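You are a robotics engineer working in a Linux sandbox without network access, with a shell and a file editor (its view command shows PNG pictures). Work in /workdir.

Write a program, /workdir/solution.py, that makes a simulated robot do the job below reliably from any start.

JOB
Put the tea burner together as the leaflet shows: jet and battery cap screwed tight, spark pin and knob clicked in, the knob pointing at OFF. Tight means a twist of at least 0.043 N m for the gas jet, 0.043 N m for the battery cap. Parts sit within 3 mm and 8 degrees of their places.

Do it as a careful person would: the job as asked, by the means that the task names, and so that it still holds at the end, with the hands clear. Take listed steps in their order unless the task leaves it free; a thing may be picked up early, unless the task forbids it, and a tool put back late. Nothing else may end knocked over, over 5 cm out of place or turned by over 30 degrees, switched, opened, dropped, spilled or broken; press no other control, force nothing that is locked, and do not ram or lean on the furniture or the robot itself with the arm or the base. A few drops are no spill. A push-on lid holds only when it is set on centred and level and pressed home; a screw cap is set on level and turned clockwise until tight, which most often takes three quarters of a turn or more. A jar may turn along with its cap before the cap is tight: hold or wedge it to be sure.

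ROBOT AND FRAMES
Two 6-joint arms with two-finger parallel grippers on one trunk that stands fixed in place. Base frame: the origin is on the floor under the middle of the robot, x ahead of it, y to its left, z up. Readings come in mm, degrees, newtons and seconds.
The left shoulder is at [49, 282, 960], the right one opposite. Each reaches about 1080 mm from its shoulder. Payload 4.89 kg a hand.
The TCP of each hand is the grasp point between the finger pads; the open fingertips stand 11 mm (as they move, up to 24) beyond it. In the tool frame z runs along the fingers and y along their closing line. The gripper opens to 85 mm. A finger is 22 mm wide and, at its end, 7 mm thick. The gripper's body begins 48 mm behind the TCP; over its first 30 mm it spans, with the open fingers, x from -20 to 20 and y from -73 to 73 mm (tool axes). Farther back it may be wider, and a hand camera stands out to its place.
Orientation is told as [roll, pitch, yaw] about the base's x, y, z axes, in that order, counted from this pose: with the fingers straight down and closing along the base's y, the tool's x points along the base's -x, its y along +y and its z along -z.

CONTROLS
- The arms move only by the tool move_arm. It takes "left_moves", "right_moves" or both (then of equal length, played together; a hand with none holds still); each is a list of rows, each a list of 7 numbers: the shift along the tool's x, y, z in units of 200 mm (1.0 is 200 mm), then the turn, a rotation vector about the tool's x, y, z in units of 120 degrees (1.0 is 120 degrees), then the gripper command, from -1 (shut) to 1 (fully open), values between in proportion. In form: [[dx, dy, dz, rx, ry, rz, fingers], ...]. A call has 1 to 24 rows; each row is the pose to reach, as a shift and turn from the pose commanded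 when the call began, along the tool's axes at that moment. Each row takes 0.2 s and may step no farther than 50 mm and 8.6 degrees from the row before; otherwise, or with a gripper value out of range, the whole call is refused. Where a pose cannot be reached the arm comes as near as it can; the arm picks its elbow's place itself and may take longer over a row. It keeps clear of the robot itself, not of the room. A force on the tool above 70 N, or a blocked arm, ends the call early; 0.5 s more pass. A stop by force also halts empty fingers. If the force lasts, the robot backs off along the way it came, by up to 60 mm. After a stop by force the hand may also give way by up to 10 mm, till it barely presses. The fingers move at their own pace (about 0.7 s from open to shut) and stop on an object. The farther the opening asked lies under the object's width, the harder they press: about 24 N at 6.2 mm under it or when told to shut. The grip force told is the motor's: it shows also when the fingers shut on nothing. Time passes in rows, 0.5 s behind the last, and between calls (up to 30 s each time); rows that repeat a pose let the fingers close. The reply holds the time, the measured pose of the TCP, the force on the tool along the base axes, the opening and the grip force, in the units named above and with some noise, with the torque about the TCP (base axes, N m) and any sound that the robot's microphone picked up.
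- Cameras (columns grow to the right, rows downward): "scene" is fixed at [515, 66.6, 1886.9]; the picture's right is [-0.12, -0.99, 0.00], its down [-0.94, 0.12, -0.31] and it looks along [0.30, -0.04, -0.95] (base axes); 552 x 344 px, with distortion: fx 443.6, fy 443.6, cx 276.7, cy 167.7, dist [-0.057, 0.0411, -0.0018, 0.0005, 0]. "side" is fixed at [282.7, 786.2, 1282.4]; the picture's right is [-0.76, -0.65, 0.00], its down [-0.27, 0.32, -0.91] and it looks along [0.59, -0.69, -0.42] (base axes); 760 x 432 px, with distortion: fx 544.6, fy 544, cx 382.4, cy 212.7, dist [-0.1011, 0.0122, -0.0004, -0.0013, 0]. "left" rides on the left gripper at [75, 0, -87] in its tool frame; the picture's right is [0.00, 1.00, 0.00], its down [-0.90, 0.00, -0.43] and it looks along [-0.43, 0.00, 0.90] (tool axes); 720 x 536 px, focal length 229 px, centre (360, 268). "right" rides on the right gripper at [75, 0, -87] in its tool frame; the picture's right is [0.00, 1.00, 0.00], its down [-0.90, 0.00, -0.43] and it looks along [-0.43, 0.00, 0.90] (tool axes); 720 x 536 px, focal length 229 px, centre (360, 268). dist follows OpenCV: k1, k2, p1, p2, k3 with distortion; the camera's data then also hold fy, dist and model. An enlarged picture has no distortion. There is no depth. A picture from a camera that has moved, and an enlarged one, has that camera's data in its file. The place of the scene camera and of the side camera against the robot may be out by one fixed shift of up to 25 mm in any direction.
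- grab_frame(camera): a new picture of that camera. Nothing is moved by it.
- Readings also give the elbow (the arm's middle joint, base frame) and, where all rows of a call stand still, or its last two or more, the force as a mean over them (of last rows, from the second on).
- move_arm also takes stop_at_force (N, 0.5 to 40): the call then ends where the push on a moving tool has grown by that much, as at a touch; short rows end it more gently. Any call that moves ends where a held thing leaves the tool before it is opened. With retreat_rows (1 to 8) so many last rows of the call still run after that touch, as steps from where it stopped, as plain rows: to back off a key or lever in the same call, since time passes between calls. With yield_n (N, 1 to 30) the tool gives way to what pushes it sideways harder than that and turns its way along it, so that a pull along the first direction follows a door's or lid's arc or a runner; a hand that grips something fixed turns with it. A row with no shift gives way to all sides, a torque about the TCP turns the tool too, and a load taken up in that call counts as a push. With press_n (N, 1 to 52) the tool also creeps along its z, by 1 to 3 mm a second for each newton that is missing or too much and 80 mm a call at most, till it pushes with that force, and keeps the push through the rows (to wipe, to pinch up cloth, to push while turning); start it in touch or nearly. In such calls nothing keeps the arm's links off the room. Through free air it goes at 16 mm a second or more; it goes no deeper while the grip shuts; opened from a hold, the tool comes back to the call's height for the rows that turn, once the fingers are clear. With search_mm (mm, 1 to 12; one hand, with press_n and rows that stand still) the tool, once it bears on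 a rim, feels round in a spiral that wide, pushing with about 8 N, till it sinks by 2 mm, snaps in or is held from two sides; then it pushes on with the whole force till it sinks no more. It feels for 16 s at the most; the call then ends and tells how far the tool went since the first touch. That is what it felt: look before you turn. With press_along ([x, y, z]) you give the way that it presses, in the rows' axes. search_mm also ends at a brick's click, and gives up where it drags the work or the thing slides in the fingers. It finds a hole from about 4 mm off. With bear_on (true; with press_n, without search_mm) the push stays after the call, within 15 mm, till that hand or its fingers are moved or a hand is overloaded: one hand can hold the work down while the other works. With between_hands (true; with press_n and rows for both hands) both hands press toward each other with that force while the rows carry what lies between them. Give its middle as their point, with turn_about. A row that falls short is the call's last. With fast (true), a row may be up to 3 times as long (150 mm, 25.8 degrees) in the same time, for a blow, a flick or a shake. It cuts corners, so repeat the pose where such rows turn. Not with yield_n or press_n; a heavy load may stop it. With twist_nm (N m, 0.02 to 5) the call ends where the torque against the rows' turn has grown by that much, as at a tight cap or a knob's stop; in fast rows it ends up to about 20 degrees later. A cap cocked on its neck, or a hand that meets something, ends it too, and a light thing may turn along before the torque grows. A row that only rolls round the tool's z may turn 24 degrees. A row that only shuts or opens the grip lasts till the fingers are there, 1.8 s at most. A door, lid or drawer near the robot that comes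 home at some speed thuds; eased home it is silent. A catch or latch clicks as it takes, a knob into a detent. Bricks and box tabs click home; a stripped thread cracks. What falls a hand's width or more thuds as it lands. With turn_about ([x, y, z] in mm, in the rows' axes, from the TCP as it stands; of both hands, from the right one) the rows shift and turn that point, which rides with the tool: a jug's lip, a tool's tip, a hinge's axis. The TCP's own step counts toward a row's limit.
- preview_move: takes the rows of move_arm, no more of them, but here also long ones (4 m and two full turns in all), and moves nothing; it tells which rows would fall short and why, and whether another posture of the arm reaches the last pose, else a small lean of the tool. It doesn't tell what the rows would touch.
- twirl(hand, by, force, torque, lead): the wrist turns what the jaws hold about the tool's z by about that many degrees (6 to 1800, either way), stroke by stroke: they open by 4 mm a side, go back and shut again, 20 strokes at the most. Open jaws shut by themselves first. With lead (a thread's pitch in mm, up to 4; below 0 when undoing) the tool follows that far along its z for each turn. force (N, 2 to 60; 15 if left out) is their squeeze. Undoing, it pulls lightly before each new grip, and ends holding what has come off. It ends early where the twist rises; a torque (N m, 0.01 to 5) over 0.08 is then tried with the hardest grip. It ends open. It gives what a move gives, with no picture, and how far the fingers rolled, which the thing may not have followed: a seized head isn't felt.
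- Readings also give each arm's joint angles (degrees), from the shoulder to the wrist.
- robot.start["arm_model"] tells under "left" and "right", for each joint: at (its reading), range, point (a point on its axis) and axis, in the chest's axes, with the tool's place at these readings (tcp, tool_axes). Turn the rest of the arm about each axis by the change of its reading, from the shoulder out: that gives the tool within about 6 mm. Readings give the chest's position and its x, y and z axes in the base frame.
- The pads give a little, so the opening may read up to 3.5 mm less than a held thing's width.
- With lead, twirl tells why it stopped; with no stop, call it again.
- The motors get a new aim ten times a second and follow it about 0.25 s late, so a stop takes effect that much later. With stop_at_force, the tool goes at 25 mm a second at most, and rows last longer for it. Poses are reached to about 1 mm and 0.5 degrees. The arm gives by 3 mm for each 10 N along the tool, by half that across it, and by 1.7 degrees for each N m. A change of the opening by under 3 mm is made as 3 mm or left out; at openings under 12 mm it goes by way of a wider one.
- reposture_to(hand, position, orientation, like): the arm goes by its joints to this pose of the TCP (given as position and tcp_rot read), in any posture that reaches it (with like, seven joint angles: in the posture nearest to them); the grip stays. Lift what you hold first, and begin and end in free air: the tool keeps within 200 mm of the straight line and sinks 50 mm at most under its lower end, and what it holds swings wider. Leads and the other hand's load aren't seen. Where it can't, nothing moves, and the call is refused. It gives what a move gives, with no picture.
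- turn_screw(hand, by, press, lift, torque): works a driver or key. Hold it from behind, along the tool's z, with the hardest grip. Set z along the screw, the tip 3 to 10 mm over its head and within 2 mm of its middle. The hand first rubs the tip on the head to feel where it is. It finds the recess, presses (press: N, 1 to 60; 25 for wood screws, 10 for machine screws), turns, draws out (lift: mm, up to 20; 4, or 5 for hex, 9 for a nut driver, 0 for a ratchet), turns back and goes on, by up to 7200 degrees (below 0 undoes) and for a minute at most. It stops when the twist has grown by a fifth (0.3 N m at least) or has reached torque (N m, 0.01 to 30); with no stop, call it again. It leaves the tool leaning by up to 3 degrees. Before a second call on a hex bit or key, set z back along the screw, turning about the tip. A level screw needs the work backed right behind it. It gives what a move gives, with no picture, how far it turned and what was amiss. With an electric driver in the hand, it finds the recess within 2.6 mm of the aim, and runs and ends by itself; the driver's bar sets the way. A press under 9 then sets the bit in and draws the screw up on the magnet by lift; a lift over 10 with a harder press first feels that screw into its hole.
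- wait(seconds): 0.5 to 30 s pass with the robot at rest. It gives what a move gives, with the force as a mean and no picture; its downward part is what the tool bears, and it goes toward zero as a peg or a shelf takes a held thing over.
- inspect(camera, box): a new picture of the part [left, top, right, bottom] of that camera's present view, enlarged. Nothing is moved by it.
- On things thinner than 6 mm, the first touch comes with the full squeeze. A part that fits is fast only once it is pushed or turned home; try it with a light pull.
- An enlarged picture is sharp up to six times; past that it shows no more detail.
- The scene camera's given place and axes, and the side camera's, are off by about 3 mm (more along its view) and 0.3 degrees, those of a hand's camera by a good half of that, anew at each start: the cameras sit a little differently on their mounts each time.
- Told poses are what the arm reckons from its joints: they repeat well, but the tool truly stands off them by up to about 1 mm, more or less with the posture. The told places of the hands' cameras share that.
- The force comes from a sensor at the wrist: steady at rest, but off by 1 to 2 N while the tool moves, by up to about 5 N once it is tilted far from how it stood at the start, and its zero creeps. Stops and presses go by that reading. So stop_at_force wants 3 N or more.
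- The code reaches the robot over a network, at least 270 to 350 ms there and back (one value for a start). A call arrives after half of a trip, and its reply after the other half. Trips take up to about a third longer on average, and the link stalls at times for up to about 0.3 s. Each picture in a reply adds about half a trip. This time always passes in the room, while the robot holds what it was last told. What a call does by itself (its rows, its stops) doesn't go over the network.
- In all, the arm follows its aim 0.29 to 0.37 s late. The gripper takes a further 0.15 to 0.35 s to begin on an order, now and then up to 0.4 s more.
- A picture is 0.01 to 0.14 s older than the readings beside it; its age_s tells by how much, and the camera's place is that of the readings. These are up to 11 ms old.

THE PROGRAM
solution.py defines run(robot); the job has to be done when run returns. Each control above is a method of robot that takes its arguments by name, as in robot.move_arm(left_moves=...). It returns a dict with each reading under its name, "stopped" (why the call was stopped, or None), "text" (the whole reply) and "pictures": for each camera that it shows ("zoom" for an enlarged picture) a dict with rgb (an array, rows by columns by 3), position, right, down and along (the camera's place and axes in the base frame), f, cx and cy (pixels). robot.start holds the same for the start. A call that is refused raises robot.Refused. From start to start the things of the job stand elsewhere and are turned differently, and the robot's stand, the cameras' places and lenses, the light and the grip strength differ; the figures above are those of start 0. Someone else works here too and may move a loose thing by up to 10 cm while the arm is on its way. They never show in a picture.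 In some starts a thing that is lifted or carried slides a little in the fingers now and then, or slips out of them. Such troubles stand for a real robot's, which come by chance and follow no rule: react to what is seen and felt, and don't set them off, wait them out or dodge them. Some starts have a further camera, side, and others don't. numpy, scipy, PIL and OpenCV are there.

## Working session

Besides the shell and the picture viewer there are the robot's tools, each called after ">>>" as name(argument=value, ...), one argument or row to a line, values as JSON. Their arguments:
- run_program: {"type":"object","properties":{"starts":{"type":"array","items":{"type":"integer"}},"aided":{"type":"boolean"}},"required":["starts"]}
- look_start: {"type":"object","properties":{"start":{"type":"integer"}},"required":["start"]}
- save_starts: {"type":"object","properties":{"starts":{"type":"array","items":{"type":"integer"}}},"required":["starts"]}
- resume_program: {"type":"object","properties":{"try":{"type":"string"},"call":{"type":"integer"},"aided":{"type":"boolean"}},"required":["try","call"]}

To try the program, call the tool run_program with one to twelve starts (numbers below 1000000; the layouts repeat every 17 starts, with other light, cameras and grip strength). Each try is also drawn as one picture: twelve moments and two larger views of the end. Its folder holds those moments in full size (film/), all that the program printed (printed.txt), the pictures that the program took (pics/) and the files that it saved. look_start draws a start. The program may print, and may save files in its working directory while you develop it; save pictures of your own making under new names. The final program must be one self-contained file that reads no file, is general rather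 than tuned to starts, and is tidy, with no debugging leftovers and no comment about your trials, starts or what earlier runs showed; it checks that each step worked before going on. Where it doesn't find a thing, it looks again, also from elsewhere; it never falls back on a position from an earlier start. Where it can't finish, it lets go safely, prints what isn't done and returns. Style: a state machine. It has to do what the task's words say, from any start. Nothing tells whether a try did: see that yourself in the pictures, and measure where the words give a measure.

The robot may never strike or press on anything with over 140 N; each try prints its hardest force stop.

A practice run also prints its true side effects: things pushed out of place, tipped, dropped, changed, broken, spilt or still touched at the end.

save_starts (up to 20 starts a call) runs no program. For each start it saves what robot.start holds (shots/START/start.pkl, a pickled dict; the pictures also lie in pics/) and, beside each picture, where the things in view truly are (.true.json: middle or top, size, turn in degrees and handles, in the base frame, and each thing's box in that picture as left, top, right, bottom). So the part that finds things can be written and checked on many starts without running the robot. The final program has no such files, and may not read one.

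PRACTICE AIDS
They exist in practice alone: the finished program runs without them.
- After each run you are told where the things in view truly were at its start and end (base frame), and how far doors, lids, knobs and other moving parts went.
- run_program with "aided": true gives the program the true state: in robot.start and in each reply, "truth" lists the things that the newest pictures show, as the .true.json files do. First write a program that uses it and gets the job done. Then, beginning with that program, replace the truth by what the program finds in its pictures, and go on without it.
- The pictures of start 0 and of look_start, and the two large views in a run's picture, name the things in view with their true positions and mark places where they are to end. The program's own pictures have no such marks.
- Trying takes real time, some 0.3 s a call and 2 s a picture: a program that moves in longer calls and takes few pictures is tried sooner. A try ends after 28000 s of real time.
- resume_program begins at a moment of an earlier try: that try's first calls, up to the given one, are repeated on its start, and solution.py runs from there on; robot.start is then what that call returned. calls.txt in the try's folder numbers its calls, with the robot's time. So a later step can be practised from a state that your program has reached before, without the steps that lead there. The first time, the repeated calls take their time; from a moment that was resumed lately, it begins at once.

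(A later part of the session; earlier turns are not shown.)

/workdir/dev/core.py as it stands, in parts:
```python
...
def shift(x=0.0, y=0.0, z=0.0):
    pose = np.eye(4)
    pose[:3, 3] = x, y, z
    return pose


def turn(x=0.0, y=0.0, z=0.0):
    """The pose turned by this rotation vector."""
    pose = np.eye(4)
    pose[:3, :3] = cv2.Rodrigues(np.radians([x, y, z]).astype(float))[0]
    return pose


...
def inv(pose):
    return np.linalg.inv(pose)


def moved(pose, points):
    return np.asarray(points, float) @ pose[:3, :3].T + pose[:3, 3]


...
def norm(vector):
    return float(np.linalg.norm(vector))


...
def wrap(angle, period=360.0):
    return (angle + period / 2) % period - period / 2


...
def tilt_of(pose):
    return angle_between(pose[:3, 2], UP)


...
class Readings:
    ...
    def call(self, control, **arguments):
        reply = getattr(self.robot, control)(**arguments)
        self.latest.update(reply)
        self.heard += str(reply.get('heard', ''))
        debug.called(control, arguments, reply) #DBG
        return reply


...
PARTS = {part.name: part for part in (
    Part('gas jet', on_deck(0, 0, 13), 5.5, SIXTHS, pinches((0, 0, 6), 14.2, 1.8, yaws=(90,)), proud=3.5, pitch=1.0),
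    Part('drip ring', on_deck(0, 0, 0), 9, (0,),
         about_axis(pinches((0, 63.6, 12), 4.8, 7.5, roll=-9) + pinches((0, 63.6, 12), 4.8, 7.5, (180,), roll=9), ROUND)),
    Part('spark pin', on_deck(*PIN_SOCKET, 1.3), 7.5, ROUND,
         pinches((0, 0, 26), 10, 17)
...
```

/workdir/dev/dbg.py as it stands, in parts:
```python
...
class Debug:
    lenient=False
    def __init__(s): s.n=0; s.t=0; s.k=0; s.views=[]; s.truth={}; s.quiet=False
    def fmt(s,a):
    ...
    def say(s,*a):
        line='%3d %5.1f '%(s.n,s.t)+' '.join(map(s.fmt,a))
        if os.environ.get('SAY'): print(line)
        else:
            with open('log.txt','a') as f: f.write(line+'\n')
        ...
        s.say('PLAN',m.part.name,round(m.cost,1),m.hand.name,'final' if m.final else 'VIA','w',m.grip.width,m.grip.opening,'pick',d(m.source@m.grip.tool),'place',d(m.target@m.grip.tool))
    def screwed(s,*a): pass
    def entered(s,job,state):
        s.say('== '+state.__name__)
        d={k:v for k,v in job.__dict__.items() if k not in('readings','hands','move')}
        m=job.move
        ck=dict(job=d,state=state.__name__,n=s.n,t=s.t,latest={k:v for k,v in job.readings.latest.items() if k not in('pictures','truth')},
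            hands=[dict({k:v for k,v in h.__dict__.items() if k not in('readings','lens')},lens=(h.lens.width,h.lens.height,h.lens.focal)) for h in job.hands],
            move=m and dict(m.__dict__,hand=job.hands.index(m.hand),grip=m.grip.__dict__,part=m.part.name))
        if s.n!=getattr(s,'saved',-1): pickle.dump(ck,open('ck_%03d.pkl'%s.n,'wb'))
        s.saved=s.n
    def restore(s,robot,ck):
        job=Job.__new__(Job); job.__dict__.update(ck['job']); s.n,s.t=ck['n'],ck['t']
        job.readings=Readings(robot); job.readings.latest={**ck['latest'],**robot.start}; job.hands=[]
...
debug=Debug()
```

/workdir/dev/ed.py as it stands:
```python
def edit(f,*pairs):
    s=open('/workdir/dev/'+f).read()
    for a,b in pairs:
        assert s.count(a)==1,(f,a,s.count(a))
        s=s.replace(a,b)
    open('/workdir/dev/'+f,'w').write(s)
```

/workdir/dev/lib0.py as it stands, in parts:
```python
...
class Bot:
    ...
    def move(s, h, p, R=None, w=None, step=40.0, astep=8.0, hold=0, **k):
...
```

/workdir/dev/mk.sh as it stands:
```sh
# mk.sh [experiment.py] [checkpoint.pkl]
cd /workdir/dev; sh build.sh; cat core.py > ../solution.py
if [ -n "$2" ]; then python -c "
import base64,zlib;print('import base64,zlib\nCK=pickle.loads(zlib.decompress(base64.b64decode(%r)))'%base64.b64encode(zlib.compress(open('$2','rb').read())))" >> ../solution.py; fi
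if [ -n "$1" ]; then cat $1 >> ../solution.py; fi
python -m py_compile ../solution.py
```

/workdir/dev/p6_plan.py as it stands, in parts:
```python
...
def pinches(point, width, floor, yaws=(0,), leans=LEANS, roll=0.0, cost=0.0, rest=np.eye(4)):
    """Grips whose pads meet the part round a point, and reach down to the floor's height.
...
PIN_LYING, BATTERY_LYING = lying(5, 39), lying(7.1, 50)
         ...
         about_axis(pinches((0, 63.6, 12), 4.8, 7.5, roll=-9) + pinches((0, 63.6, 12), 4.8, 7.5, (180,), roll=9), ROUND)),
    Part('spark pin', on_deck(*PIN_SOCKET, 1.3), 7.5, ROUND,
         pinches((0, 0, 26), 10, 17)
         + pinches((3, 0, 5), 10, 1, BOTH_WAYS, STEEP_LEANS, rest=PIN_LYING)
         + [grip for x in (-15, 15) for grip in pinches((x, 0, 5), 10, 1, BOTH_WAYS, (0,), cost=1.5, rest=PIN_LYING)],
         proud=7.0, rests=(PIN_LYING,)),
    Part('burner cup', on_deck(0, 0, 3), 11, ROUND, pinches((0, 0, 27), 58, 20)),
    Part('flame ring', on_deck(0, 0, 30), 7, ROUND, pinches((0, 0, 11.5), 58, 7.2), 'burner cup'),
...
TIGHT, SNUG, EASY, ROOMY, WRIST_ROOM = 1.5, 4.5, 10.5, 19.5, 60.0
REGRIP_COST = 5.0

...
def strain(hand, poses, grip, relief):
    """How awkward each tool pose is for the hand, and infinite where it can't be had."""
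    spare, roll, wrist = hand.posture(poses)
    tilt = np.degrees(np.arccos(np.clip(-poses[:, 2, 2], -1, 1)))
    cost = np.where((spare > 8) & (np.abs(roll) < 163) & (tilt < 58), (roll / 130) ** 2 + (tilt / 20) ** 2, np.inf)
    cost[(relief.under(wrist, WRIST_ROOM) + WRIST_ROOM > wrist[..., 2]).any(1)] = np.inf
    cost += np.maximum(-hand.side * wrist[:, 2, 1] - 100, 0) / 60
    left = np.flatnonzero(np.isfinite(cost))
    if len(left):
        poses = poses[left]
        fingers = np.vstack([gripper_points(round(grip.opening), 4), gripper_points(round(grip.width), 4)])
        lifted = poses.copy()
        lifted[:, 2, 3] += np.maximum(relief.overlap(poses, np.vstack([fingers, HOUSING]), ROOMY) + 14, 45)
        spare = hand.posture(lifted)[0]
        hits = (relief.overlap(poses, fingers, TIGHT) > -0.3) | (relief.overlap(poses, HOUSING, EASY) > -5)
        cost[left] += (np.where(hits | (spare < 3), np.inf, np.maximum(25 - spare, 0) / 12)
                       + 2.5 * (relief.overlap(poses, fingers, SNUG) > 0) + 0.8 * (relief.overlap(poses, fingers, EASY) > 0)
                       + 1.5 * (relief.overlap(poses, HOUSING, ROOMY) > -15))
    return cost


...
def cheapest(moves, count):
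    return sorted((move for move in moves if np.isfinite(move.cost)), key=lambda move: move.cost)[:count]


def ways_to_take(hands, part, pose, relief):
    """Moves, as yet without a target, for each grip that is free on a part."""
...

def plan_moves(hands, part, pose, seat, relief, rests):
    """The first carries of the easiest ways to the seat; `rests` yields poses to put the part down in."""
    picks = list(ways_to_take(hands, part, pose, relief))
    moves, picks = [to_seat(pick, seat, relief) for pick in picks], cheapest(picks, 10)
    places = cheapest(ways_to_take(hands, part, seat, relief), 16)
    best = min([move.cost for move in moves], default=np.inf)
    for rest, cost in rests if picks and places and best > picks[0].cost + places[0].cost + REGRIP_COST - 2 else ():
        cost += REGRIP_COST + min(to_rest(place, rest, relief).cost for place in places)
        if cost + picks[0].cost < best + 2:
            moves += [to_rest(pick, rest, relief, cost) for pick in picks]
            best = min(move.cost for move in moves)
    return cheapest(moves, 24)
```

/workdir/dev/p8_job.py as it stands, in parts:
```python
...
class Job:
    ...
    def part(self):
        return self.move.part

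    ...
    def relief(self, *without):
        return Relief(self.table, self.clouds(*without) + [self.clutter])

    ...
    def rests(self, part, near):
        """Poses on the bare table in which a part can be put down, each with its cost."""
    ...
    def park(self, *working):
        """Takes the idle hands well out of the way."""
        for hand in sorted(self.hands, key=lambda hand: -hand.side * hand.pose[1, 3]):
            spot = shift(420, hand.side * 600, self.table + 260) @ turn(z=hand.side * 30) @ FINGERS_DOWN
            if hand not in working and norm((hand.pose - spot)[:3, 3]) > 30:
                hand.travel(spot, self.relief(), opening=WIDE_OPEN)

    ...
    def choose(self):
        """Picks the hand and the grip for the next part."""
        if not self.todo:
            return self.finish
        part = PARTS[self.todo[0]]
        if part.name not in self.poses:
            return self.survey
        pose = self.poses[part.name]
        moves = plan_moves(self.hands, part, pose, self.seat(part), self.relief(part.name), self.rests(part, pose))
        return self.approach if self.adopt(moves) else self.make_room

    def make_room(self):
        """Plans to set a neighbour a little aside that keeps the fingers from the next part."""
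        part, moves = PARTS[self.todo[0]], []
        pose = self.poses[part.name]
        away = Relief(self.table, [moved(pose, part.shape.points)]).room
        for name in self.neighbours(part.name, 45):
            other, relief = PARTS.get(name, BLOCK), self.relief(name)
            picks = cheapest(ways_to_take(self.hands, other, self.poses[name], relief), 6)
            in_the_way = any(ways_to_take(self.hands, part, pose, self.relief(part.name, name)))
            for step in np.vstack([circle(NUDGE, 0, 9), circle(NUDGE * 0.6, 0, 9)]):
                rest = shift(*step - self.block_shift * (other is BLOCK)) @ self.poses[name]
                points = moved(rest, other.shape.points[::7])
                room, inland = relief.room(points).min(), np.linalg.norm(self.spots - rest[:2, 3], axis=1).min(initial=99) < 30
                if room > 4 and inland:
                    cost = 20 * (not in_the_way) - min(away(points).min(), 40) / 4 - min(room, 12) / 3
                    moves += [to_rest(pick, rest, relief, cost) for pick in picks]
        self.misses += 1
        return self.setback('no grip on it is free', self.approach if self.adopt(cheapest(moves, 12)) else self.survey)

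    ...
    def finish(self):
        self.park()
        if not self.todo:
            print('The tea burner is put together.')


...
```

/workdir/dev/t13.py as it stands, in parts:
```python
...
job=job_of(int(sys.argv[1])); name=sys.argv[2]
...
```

View /tmp/m.png

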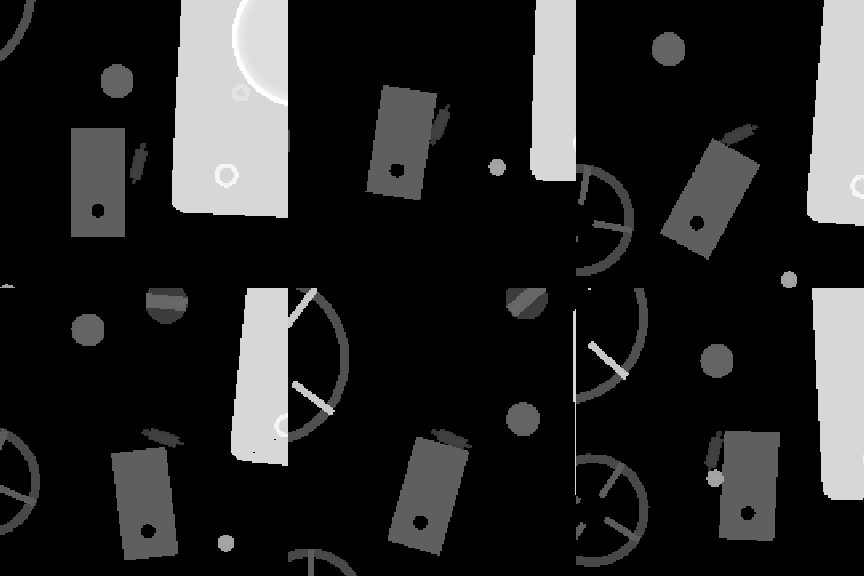

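```bash
cd /workdir/dev && python - <<'EOF'
from ed import edit
edit('p6_plan.py',
("""cost=1.5, rest=PIN_LYING)],
""","""cost=1.5, rest=PIN_LYING)]
         + [grip for y in (0, -6, 6) for grip in pinches((0, y, 5), 39, 1, (90, 270), (0,), cost=3, rest=PIN_LYING)],
"""),
("""    places = cheapest(ways_to_take(hands, part, seat, relief), 16)
    best = min([move.cost for move in moves], default=np.inf)
    for rest, cost in rests if""","""    places = cheapest((place for place in ways_to_take(hands, part, seat, relief) if rests and from_above(place, rests[0][0])), 16)
    best = min([move.cost for move in moves], default=np.inf)
    for rest, cost in rests if"""),
("""def plan_moves(hands, part, pose, seat, relief, rests):
    \"\"\"The first carries of the easiest ways to the seat; `rests` yields poses to put the part down in.\"\"\"""",
"""def from_above(move, rest):
    \"\"\"Whether the move's grip could take the part as it rests.\"\"\"
    return any(tilt_of(rest @ turn(z=a) @ move.grip.tool) > 180 - STEEPEST for a in move.part.symmetry)


def plan_moves(hands, part, pose, seat, relief, rests):
    \"\"\"The first carries of the easiest ways to the seat; `rests` lists poses to put the part down in.\"\"\""""),
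("(tilt < 58)","(tilt < STEEPEST)"),("REGRIP_COST = 5.0","STEEPEST = 58.0\nREGRIP_COST = 8.0"))
edit('p8_job.py',("self.relief(part.name), self.rests(part, pose))","self.relief(part.name), list(self.rests(part, pose)))"),
("if room > 4 and inland:","if room > 4 and inland and norm((rest - self.poses[name])[:3, 3]) > 10:"))
EOF
(python t12.py 0 1 2 3 4 5 6 7  > /tmp/a.txt 2>&1 &  sleep 2; python t12.py 8 9 10 11 12 13 14 15 16 > /tmp/b.txt 2>&1; wait); cat /tmp/a.txt /tmp/b.txt | tr -s ' ' | tr '\n' ';' | sed 's/layout/\nL/g; s/spark pin //g'
```

```text
L 0 0; block -13 l via 50 66 0/224/ 8 0/227/ 11 2s; spark 16 l F 10 18 36/341/ 14 54/ 28/ -91 2s;
L 1 0; block -13 l via 50 66 0/155/ -20 0/169/ -17 2s; spark 26 l via 39 55 0/122/ -98 0/220/ 35 2s; spark 13 l F 10 26 54/ 83/ -27 36/ 23/ -23 2s; gas knob gas k 17 l via 38 54 25/ 29/ 23 25/ 51/ 100 1s;
L 2 0; spark 13 l F 10 26 54/422/-150 36/141/ -15 2s;
L 3 0; block -6 l via 50 66 0/229/ -18 0/208/ -19 1s; spark 25 l via 39 55 0/242/ -83 0/320/ 18 4s; spark 11 l F 10 26 54/250/ -38 36/ 96/ -13 2s;
L 4 90; drip ring drip 10 r via 4.8 20.8 9/ 94/ 46 9/ 30/ -51 3s; block -13 l via 50 66 0/175/ 0 0/182/ 2 2s; spark 21 l via 10 26 0/144/ 11 0/326/ -2 5s; spark 11 l F 10 26 54/ 80/ 0 36/ 45/ -19 2s; gas knob gas k 9 l F 38 54 33/ 8/ 10 33/146/ 33 1s;
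L 4 -90; drip ring drip 10 r via 4.8 20.8 9/ 94/ 46 9/ 30/ -51 3s; block -13 l via 50 66 0/175/ 0 0/182/ 2 2s; spark 16 l F 10 18 36/282/ 11 54/ 42/-125 3s;
L 5 90; block -13 l via 50 66 0/162/ -34 0/188/ -31 2s; spark 23 l via 10 18 0/121/ -5 0/262/ -63 4s; spark 11 l F 10 26 54/157/ -34 36/ 35/ -7 2s; pan support pan s 8 l F 5 21 33/ 27/ -16 33/119/ 23 0s; gas knob gas k 12 l via 11.5 27.5 12/ 32/ 0 12/ 98/ 92 1s;
L 5 -90; block -13 l via 50 66 0/162/ -34 0/188/ -31 2s; spark 16 r F 10 18 36/146/ 37 54/ 86/ 111 3s;
L 6 90; spark 25 l via 10 18 0/106/ 50 0/240/ -51 2s; spark 11 l F 10 26 54/ 98/ -26 36/ 48/ -18 2s;
L 6 -90; spark 25 l via 10 18 0/106/ 50 0/242/ 81 2s; spark 12 l F 10 26 54/280/ -70 36/ 48/ -18 3s;
L 7 0; block -13 l via 50 66 0/164/ -10 0/199/ -11 4s; spark 22 l via 10 26 0/108/ 101 0/277/ 17 4s; spark 11 l F 10 26 54/ 28/ 8 36/ 75/ -16 3s;
L 8 0; spark 23 l via 10 26 0/126/ 25 0/304/ 86 4s; spark 12 l F 10 26 54/322/ -61 36/ 70/ -24 3s;
L 9 0; spark 26 l via 39 47 0/192/ 8 0/324/ -55 2s; spark 11 l F 10 26 54/ 86/ 15 36/ 91/ -12 2s;
L 10 0; block -13 l via 50 66 6/231/ -10 6/226/ -13 2s; spark 13 l F 10 26 54/ 37/ -17 36/ 45/ -22 3s;
L 11 90; block -10 l via 50 66 6/240/ -15 6/242/ -18 3s; spark 23 l via 10 26 0/168/ 0 0/260/ 80 2s; spark 12 l F 10 26 54/305/ -72 36/ 52/ -26 2s; gas knob gas k 15 l F 38 54 40/ 12/ 12 40/ 17/ -90 1s;
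L 11 -90; block -10 l via 50 66 6/240/ -15 6/242/ -18 3s; spark 21 l F 10 18 36/ 11/ 0 54/ 39/ 67 3s;
L 12 0; spark 13 l F 10 26 54/179/ -61 36/ 80/ -3 2s;
L 13 0; spark 2 l F 10 26 18/264/ 4 18/ 32/ -1 1s;
L 14 90; block -13 l via 50 66 0/111/ 0 0/147/ 0 4s; spark 25 l via 10 26 0/ 54/ 96 0/218/ -42 3s; spark 15 l F 10 26 54/ 41/ -20 36/ 16/ -12 3s; gas knob gas k 20 l via 11.5 27.5 33/ 19/ 31 33/ 27/ -61 1s;
L 14 -90; block -13 l via 50 66 0/111/ 0 0/147/ 0 4s; spark 24 l via 10 26 0/ 54/ -83 0/323/ 79 3s; spark 14 r F 10 26 54/ 56/ 116 36/173/ 6 3s;
L 15 0; spark 14 l F 10 18 45/220/-136 45/ 37/ 52 2s; gas knob gas k 10 l F 38 54 33/ 21/ 38 33/ 53/ -66 1s;
L 16 0; spark 13 l F 10 26 54/262/-107 36/ 57/ -23 2s;
```

```bash
cd /workdir/dev && python - <<'EOF'
from ed import edit
edit('dbg.py',("    def screwed(s,*a): pass\n","""    def screwed(s,*a): pass
    def verdict(s,job):
        if 'truth' not in job.readings.robot.start: return
        s.truth={}; job.readings.call('grab_frame',camera='scene'); T=s.truth; b=T['tea burner body']
        B=shift(*b['centre'][:2],740)@turn(z=b['yaw']+90)@shift(21.7); bad=[]
        for n,p in PARTS.items():
            t=T.get({'trivet':'tea pan trivet'}.get(n,n))
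            if t is None: bad.append(n+'?'); continue
            e=moved(inv(B@p.seat),[*t['centre'][:2],t['foot_top_z'][0]]); y=wrap(t['yaw']-b['yaw'],360/len(p.symmetry)) if len(p.symmetry)<5 else 0
            if norm(e[:2])>2.6 or abs(e[2])>1.3 or t['tilt']>3 or abs(y)>3: bad.append('%s %s yaw %d tilt %d'%(n,e.round(1),y,t['tilt']))
        print('VERDICT',bad or 'ok','setbacks',s.sb)
"""),("s.quiet=False","s.quiet=False; s.sb=[]"),
("        line='%3d","        if a[0]=='SETBACK' and 'anew' not in a[2] and 'otherwise' not in a[2]: s.sb.append('%d %s: %s'%(s.n,a[1],a[2]))\n        line='%3d"))
edit('p8_job.py',("        self.park()\n        if not self.todo:","        self.park()\n        debug.verdict(self) #DBG\n        if not self.todo:"))
EOF
sh mk.sh
```

```text
(no output)
```

>>> run_program(
  starts=[17,18,19,20,21,22,23,24],
  aided=true,
)

```text
start 17: the program ran to its end; ended at 541 s after 234 calls; force stops 0; side effects: none; picture: runs/017_start17/film.png
truly, at the start (base frame, mm): tea burner body middle [888.0, 50.0, 785.0], turned -90.0 degrees; drip ring middle [853.0, -374.0, 748.0], turned -171.0 degrees; burner cup middle [955.0, -142.0, 756.0], turned 79.0 degrees; flame ring middle [819.0, -124.0, 748.0], turned 178.0 degrees; burner cap middle [850.0, -230.0, 746.0], turned -155.0 degrees; pan support middle [1040.0, 400.0, 772.0], turned 1.0 degrees; tea pan trivet middle [858.0, 390.0, 750.0], turned -70.0 degrees; knob collar middle [706.0, -282.0, 744.0], turned 166.0 degrees; battery middle [700.0, 120.0, 765.0], turned 123.0 degrees; gas jet middle [763.0, -181.0, 746.0], turned -120.0 degrees; spark pin middle [754.0, 219.0, 745.0], turned 161.0 degrees; gas knob middle [900.0, 252.0, 753.0], turned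 -8.0 degrees; battery cap middle [845.0, 197.0, 752.0], turned 84.0 degrees; parts block middle [743.0, 254.0, 751.0], turned -101.0 degrees
truly, at the end (base frame, mm): tea burner body middle [888.0, 49.0, 785.0], turned -90.0 degrees; drip ring middle [911.0, 49.0, 818.0], turned -90.0 degrees; burner cup middle [911.0, 49.0, 830.0], turned 94.0 degrees; flame ring middle [911.0, 48.0, 848.0], turned 147.0 degrees; burner cap middle [911.0, 48.0, 856.0], turned -133.0 degrees; pan support middle [910.0, 49.0, 842.0], turned 0.0 degrees; tea pan trivet middle [910.0, 48.0, 877.0], turned -90.0 degrees; knob collar middle [777.0, -10.0, 814.0], turned -180.0 degrees; battery middle [777.0, 115.0, 807.0], turned 123.0 degrees; gas jet middle [910.0, 49.0, 829.0], turned -45.0 degrees; spark pin middle [946.0, 48.0, 830.0], turned 88.0 degrees; gas knob middle [777.0, -10.0, 832.0], turned -90.0 degrees; battery cap middle [778.0, 115.0, 826.0], turned -38.0 degrees
VERDICT ok setbacks ['73 spark pin: no grip on it is free', '123 burner cap: it was not where it had been']
The tea burner is put together.

start 18: the program ran to its end; ended at 597 s after 256 calls; force stops 0; side effects: none; picture: runs/017_start18/film.png
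truly, at the start (base frame, mm): tea burner body middle [840.0, -161.0, 785.0], turned -93.0 degrees; drip ring middle [1028.0, -494.0, 748.0], turned -9.0 degrees; burner cup middle [919.0, -356.0, 756.0], turned -68.0 degrees; flame ring middle [797.0, -341.0, 748.0], turned -90.0 degrees; burner cap middle [759.0, -459.0, 746.0], turned -45.0 degrees; pan support middle [904.0, 171.0, 772.0], turned 169.0 degrees; tea pan trivet middle [701.0, 317.0, 750.0], turned 77.0 degrees; knob collar middle [695.0, -362.0, 744.0], turned 54.0 degrees; battery middle [622.0, 115.0, 765.0], turned -143.0 degrees; gas jet middle [648.0, -249.0, 746.0], turned 60.0 degrees; spark pin middle [743.0, -8.0, 745.0], turned 166.0 degrees; gas knob middle [960.0, 5.0, 753.0], turned 20.0 degrees; battery cap middle [820.0, 12.0, 752.0], turned -97.0 degrees; parts block middle [725.0, 30.0, 751.0], turned -90.0 degrees
truly, at the end (base frame, mm): tea burner body middle [840.0, -161.0, 785.0], turned -93.0 degrees; drip ring middle [861.0, -162.0, 818.0], turned -93.0 degrees; burner cup middle [862.0, -162.0, 830.0], turned -56.0 degrees; flame ring middle [862.0, -162.0, 848.0], turned -18.0 degrees; burner cap middle [863.0, -161.0, 856.0], turned -18.0 degrees; pan support middle [863.0, -162.0, 842.0], turned 87.0 degrees; tea pan trivet middle [863.0, -162.0, 877.0], turned 87.0 degrees; knob collar middle [726.0, -214.0, 814.0], turned 65.0 degrees; battery middle [732.0, -90.0, 807.0], turned -162.0 degrees; gas jet middle [862.0, -162.0, 829.0], turned -168.0 degrees; spark pin middle [898.0, -164.0, 831.0], turned 151.0 degrees; gas knob middle [726.0, -215.0, 832.0], turned -93.0 degrees; battery cap middle [733.0, -90.0, 826.0], turned 94.0 degrees
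VERDICT ok setbacks ['55 spark pin: no grip on it is free', '141 trivet: it was not where it had been', '152 trivet: it slipped out of the fingers']
The tea burner is put together.

start 19: the program ran to its end; ended at 504 s after 210 calls; force stops 0; side effects: none; picture: runs/017_start19/film.png
truly, at the start (base frame, mm): tea burner body middle [838.0, 50.0, 785.0], turned -90.0 degrees; drip ring middle [1001.0, -291.0, 748.0], turned 156.0 degrees; burner cup middle [902.0, -140.0, 756.0], turned -32.0 degrees; flame ring middle [796.0, -133.0, 748.0], turned -128.0 degrees; burner cap middle [737.0, -301.0, 746.0], turned 66.0 degrees; pan support middle [902.0, 448.0, 772.0], turned -177.0 degrees; tea pan trivet middle [697.0, 433.0, 750.0], turned -171.0 degrees; knob collar middle [1000.0, -119.0, 744.0], turned 45.0 degrees; battery middle [667.0, 80.0, 765.0], turned -176.0 degrees; gas jet middle [667.0, -122.0, 746.0], turned -8.0 degrees; spark pin middle [667.0, 160.0, 745.0], turned 138.0 degrees; gas knob middle [952.0, 211.0, 753.0], turned -92.0 degrees; battery cap middle [885.0, 260.0, 752.0], turned 108.0 degrees; parts block middle [725.0, 230.0, 751.0], turned -90.0 degrees
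truly, at the end (base frame, mm): tea burner body middle [837.0, 50.0, 785.0], turned -90.0 degrees; drip ring middle [860.0, 49.0, 818.0], turned -90.0 degrees; burner cup middle [860.0, 50.0, 830.0], turned -32.0 degrees; flame ring middle [860.0, 50.0, 848.0], turned -83.0 degrees; burner cap middle [860.0, 51.0, 856.0], turned 94.0 degrees; pan support middle [860.0, 49.0, 842.0], turned -180.0 degrees; tea pan trivet middle [860.0, 48.0, 877.0], turned -180.0 degrees; knob collar middle [726.0, -10.0, 814.0], turned 15.0 degrees; battery middle [727.0, 115.0, 807.0], turned 170.0 degrees; gas jet middle [860.0, 50.0, 829.0], turned 165.0 degrees; spark pin middle [896.0, 50.0, 831.0], turned 178.0 degrees; gas knob middle [727.0, -10.0, 832.0], turned -88.0 degrees; battery cap middle [727.0, 115.0, 826.0], turned -116.0 degrees
VERDICT ok setbacks ['114 pan support: it was not where it had been']
The tea burner is put together.

start 20: the program ran to its end; ended at 706 s after 264 calls; force stops 0; side effects: none; picture: runs/017_start20/film.png
truly, at the start (base frame, mm): tea burner body middle [892.0, 58.0, 785.0], turned -90.0 degrees; drip ring middle [967.0, -253.0, 748.0], turned -110.0 degrees; burner cup middle [747.0, -209.0, 756.0], turned -82.0 degrees; flame ring middle [766.0, -326.0, 748.0], turned -15.0 degrees; burner cap middle [834.0, -224.0, 746.0], turned -94.0 degrees; pan support middle [998.0, 361.0, 772.0], turned -81.0 degrees; tea pan trivet middle [774.0, 398.0, 750.0], turned -157.0 degrees; knob collar middle [779.0, -460.0, 744.0], turned -38.0 degrees; battery middle [710.0, 172.0, 765.0], turned 14.0 degrees; gas jet middle [738.0, -119.0, 746.0], turned 43.0 degrees; spark pin middle [733.0, 288.0, 745.0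], turned 174.0 degrees; gas knob middle [941.0, 224.0, 753.0], turned 130.0 degrees; battery cap middle [845.0, 229.0, 752.0], turned 16.0 degrees; parts block middle [737.0, 253.0, 751.0], turned -74.0 degrees
truly, at the end (base frame, mm): tea burner body middle [891.0, 58.0, 785.0], turned -90.0 degrees; drip ring middle [914.0, 58.0, 818.0], turned -90.0 degrees; burner cup middle [914.0, 58.0, 830.0], turned -22.0 degrees; flame ring middle [914.0, 58.0, 848.0], turned 0.0 degrees; burner cap middle [914.0, 58.0, 856.0], turned -78.0 degrees; pan support middle [958.0, 299.0, 779.0], turned -66.0 degrees; tea pan trivet middle [774.0, 398.0, 750.0], turned -157.0 degrees; knob collar middle [779.0, -460.0, 744.0], turned -38.0 degrees; battery middle [710.0, 172.0, 765.0], turned 14.0 degrees; gas jet middle [914.0, 58.0, 829.0], turned 74.0 degrees; spark pin middle [950.0, 58.0, 831.0], turned -157.0 degrees; gas knob middle [946.0, 217.0, 753.0], turned 130.0 degrees; battery cap middle [845.0, 229.0, 752.0], turned 16.0 degrees
Stopped at the pan support: it was not where it had been. Not done: pan support, trivet, knob collar, gas knob, battery, battery cap.
VERDICT ['pan support [ 45.3 241.  -73.5] yaw 24 tilt 8', 'trivet [-138.7  340.  -127.5] yaw 23 tilt 0', 'knob collar [  -0.7 -458.   -70. ] yaw 0 tilt 0', 'gas knob [166.3 219.  -78.5] yaw -140 tilt 0', 'battery [-69.7  49.  -42. ] yaw 0 tilt 0', 'battery cap [ 65.3 106.  -74. ] yaw 0 tilt 0'] setbacks ['80 spark pin: no grip on it is free', '128 flame ring: it was not where it had been', '164 pan support: it slipped out of the fingers', '174 pan support: it was not where it had been', '182 pan support: it was not where it had been', '190 pan support: it was not where it had been', '198 pan support: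 it was not where it had been', '206 pan support: it was not where it had been', '214 pan support: it was not where it had been', '222 pan support: it was not where it had been', '230 pan support: it was not where it had been', '238 pan support: it was not where it had been', '246 pan support: it was not where it had been', '254 pan support: it was not where it had been', '262 pan support: it was not where it had been']

start 21: the program ran to its end; ended at 523 s after 236 calls; force stops 0; side effects: none; picture: runs/017_start21/film.png
truly, at the start (base frame, mm): tea burner body middle [876.0, -74.0, 785.0], turned -92.0 degrees; drip ring middle [974.0, -521.0, 748.0], turned 70.0 degrees; burner cup middle [956.0, -364.0, 756.0], turned 106.0 degrees; flame ring middle [744.0, -331.0, 748.0], turned 17.0 degrees; burner cap middle [854.0, -265.0, 746.0], turned -88.0 degrees; pan support middle [960.0, 335.0, 772.0], turned 55.0 degrees; tea pan trivet middle [768.0, 324.0, 750.0], turned 173.0 degrees; knob collar middle [714.0, -420.0, 744.0], turned 141.0 degrees; battery middle [744.0, 77.0, 765.0], turned 66.0 degrees; gas jet middle [792.0, -238.0, 746.0], turned -129.0 degrees; spark pin middle [784.0, 131.0, 745.0], turned -113.0 degrees; gas knob middle [1063.0, 151.0, 753.0], turned -48.0 degrees; battery cap middle [924.0, 152.0, 752.0], turned 8.0 degrees; parts block middle [767.0, 167.0, 751.0], turned -99.0 degrees
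truly, at the end (base frame, mm): tea burner body middle [876.0, -74.0, 785.0], turned -92.0 degrees; drip ring middle [899.0, -75.0, 818.0], turned -94.0 degrees; burner cup middle [898.0, -76.0, 830.0], turned 118.0 degrees; flame ring middle [898.0, -75.0, 848.0], turned 30.0 degrees; burner cap middle [897.0, -75.0, 856.0], turned -90.0 degrees; pan support middle [899.0, -75.0, 842.0], turned -2.0 degrees; tea pan trivet middle [899.0, -76.0, 877.0], turned 178.0 degrees; knob collar middle [763.0, -129.0, 814.0], turned 170.0 degrees; battery middle [767.0, -5.0, 807.0], turned 109.0 degrees; gas jet middle [898.0, -75.0, 829.0], turned -48.0 degrees; spark pin middle [934.0, -77.0, 830.0], turned -171.0 degrees; gas knob middle [763.0, -130.0, 832.0], turned -90.0 degrees; battery cap middle [768.0, -5.0, 826.0], turned 141.0 degrees
VERDICT ok setbacks ['74 spark pin: no grip on it is free']
The tea burner is put together.

start 22: the program ran to its end; ended at 534 s after 184 calls; force stops 0; side effects: none; picture: runs/017_start22/film.png
truly, at the start (base frame, mm): tea burner body middle [888.0, -100.0, 785.0], turned -90.0 degrees; drip ring middle [978.0, -436.0, 748.0], turned -10.0 degrees; burner cup middle [813.0, -498.0, 756.0], turned 117.0 degrees; flame ring middle [942.0, -288.0, 748.0], turned -65.0 degrees; burner cap middle [832.0, -367.0, 746.0], turned 9.0 degrees; pan support middle [1102.0, 149.0, 772.0], turned -127.0 degrees; tea pan trivet middle [851.0, 278.0, 750.0], turned -9.0 degrees; knob collar middle [721.0, -483.0, 744.0], turned 131.0 degrees; battery middle [693.0, -7.0, 765.0], turned -22.0 degrees; gas jet middle [701.0, -249.0, 746.0], turned 133.0 degrees; spark pin middle [780.0, 66.0, 745.0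], turned -101.0 degrees; gas knob middle [945.0, 87.0, 753.0], turned 78.0 degrees; battery cap middle [900.0, 152.0, 752.0], turned 69.0 degrees; parts block middle [751.0, 95.0, 751.0], turned -71.0 degrees
truly, at the end (base frame, mm): tea burner body middle [886.0, -100.0, 785.0], turned -90.0 degrees; drip ring middle [908.0, -99.0, 818.0], turned -91.0 degrees; burner cup middle [813.0, -498.0, 756.0], turned 117.0 degrees; flame ring middle [942.0, -288.0, 748.0], turned -65.0 degrees; burner cap middle [832.0, -367.0, 746.0], turned 9.0 degrees; pan support middle [1102.0, 149.0, 772.0], turned -127.0 degrees; tea pan trivet middle [851.0, 278.0, 750.0], turned -9.0 degrees; knob collar middle [721.0, -483.0, 744.0], turned 131.0 degrees; battery middle [693.0, -7.0, 765.0], turned -22.0 degrees; gas jet middle [909.0, -100.0, 829.0], turned -120.0 degrees; spark pin middle [780.0, 66.0, 745.0], turned -101.0 degrees; gas knob middle [945.0, 87.0, 753.0], turned 78.0 degrees; battery cap middle [900.0, 152.0, 752.0], turned 69.0 degrees
Stopped at the spark pin: something was in the way of the fingers. Not done: spark pin, burner cup, flame ring, burner cap, pan support, trivet, knob collar, gas knob, battery, battery cap.
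VERDICT ['spark pin [-163.7  166.   -72.3] yaw 0 tilt 90', 'burner cup [ -94.7 -398.   -73. ] yaw 0 tilt 0', 'flame ring [  34.3 -188.  -100. ] yaw 0 tilt 0', 'burner cap [ -75.7 -267.  -110. ] yaw 0 tilt 0', 'pan support [194.3 249.  -70.5] yaw -37 tilt 0', 'trivet [ -56.7  378.  -127.5] yaw -9 tilt 0', 'knob collar [ -53.7 -323.   -70. ] yaw 0 tilt 0', 'gas knob [170.3 247.  -78.5] yaw 168 tilt 0', 'battery [-81.7  28.  -42. ] yaw 0 tilt 0', 'battery cap [125.3 187.  -74. ] yaw 0 tilt 0'] setbacks ['68 spark pin: no grip on it is free', '82 spark pin: something was in the way of the fingers', '92 spark pin: something was in the way of the fingers', '102 spark pin: something was in the way of the fingers', '112 spark pin: something was in the way of the fingers', '122 spark pin: something was in the way of the fingers', '132 spark pin: something was in the way of the fingers', '142 spark pin: something was in the way of the fingers', '152 spark pin: something was in the way of the fingers', '162 spark pin: something was in the way of the fingers', '172 spark pin: something was in the way of the fingers', '182 spark pin: something was in the way of the fingers']

start 23: the program ran to its end; ended at 493 s after 228 calls; force stops 0; side effects: none; picture: runs/017_start23/film.png
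truly, at the start (base frame, mm): tea burner body middle [854.0, -104.0, 785.0], turned -95.0 degrees; drip ring middle [1027.0, -475.0, 748.0], turned 171.0 degrees; burner cup middle [850.0, -304.0, 756.0], turned 41.0 degrees; flame ring middle [719.0, -368.0, 748.0], turned -61.0 degrees; burner cap middle [848.0, -503.0, 746.0], turned -130.0 degrees; pan support middle [915.0, 335.0, 772.0], turned 8.0 degrees; tea pan trivet middle [717.0, 237.0, 750.0], turned 79.0 degrees; knob collar middle [734.0, -281.0, 744.0], turned 85.0 degrees; battery middle [661.0, 39.0, 765.0], turned -6.0 degrees; gas jet middle [649.0, -329.0, 746.0], turned 5.0 degrees; spark pin middle [797.0, 87.0, 745.0], turned -156.0 degrees; gas knob middle [964.0, 87.0, 753.0], turned -65.0 degrees; battery cap middle [877.0, 152.0, 752.0], turned 45.0 degrees; parts block middle [737.0, 113.0, 751.0], turned -119.0 degrees
truly, at the end (base frame, mm): tea burner body middle [854.0, -104.0, 785.0], turned -95.0 degrees; drip ring middle [875.0, -106.0, 818.0], turned -94.0 degrees; burner cup middle [876.0, -106.0, 830.0], turned 51.0 degrees; flame ring middle [877.0, -106.0, 848.0], turned -51.0 degrees; burner cap middle [877.0, -106.0, 856.0], turned -104.0 degrees; pan support middle [877.0, -106.0, 842.0], turned -5.0 degrees; tea pan trivet middle [878.0, -106.0, 877.0], turned -5.0 degrees; knob collar middle [738.0, -155.0, 814.0], turned 52.0 degrees; battery middle [749.0, -30.0, 807.0], turned -11.0 degrees; gas jet middle [876.0, -106.0, 829.0], turned -170.0 degrees; spark pin middle [912.0, -109.0, 830.0], turned 144.0 degrees; gas knob middle [739.0, -155.0, 832.0], turned -91.0 degrees; battery cap middle [749.0, -30.0, 826.0], turned -170.0 degrees
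VERDICT ['gas knob [ 1.2 -0.8  0.5] yaw 4 tilt 0'] setbacks ['59 spark pin: no grip on it is free']
The tea burner is put together.

start 24: the program ran to its end; ended at 632 s after 292 calls; force stops 0; side effects: none; picture: runs/017_start24/film.png
truly, at the start (base frame, mm): tea burner body middle [882.0, -7.0, 785.0], turned -91.0 degrees; drip ring middle [1025.0, -364.0, 748.0], turned -176.0 degrees; burner cup middle [821.0, -379.0, 756.0], turned 19.0 degrees; flame ring middle [874.0, -215.0, 748.0], turned -39.0 degrees; burner cap middle [762.0, -279.0, 746.0], turned -86.0 degrees; pan support middle [1012.0, 349.0, 772.0], turned 92.0 degrees; tea pan trivet middle [832.0, 386.0, 750.0], turned 30.0 degrees; knob collar middle [792.0, -525.0, 744.0], turned 171.0 degrees; battery middle [695.0, 29.0, 765.0], turned 83.0 degrees; gas jet middle [762.0, -165.0, 746.0], turned -78.0 degrees; spark pin middle [850.0, 208.0, 745.0], turned -107.0 degrees; gas knob middle [963.0, 167.0, 753.0], turned 12.0 degrees; battery cap middle [897.0, 185.0, 752.0], turned 112.0 degrees; parts block middle [789.0, 199.0, 751.0], turned -86.0 degrees
truly, at the end (base frame, mm): tea burner body middle [881.0, -7.0, 785.0], turned -90.0 degrees; drip ring middle [903.0, -7.0, 818.0], turned -92.0 degrees; burner cup middle [903.0, -7.0, 830.0], turned 48.0 degrees; flame ring middle [904.0, -7.0, 848.0], turned -9.0 degrees; burner cap middle [903.0, -7.0, 856.0], turned -71.0 degrees; pan support middle [904.0, -8.0, 842.0], turned 90.0 degrees; tea pan trivet middle [904.0, -8.0, 877.0], turned 0.0 degrees; knob collar middle [769.0, -66.0, 814.0], turned -159.0 degrees; battery middle [770.0, 59.0, 807.0], turned 83.0 degrees; gas jet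 middle [903.0, -7.0, 829.0], turned -76.0 degrees; spark pin middle [939.0, -7.0, 830.0], turned 70.0 degrees; gas knob middle [770.0, -66.0, 832.0], turned -91.0 degrees; battery cap middle [771.0, 59.0, 826.0], turned -109.0 degrees
VERDICT ok setbacks ['104 spark pin: no grip on it is free', '109 spark pin: it slipped out of the fingers', '117 spark pin: no grip on it is free', '154 spark pin: it did not click in']
The tea burner is put together.
```

```bash
cd /workdir/dev && ls && wc -l p*.py dbg.py && cat build.sh mk.sh
```

```text
aid.py
build.sh
c1.py
core.py
dbg.py
dv.py
e1.py
e2.py
e3.py
e4.py
e5.py
ed.py
fake.py
kin0.py
lg.py
lib0.py
m1.py
m2.py
m3.py
m4.py
meas.py
mk.sh
mont.py
old
p1_geometry.py
p2_shapes.py
p3_parts.py
p4_vision.py
p5_arm.py
p6_plan.py
p7_survey.py
p8_job.py
resume.py
s1.py
s2.py
s3.py
s4.py
t1.py
t10.py
t11.py
t12.py
t13.py
t14.py
t15.py
t2.py
t3.py
t4.py
t5.py
t6.py
t7.py
t8.py
t9.py
vs.py
x1.py
x2.py
x3.py
x4.py
x5.py
x6.py
x7.py
   82 p1_geometry.py
  129 p2_shapes.py
   53 p3_parts.py
  154 p4_vision.py
  261 p5_arm.py
  235 p6_plan.py
  193 p7_survey.py
  418 p8_job.py
   79 dbg.py
 1604 total
cd /workdir/dev; cat p1*.py dbg.py p[2-9]*.py > core.py
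# mk.sh [experiment.py] [checkpoint.pkl]
cd /workdir/dev; sh build.sh; cat core.py > ../solution.py
if [ -n "$2" ]; then python -c "
import base64,zlib;print('import base64,zlib\nCK=pickle.loads(zlib.decompress(base64.b64decode(%r)))'%base64.b64encode(zlib.compress(open('$2','rb').read())))" >> ../solution.py; fi
if [ -n "$1" ]; then cat $1 >> ../solution.py; fi
python -m py_compile ../solution.py
```

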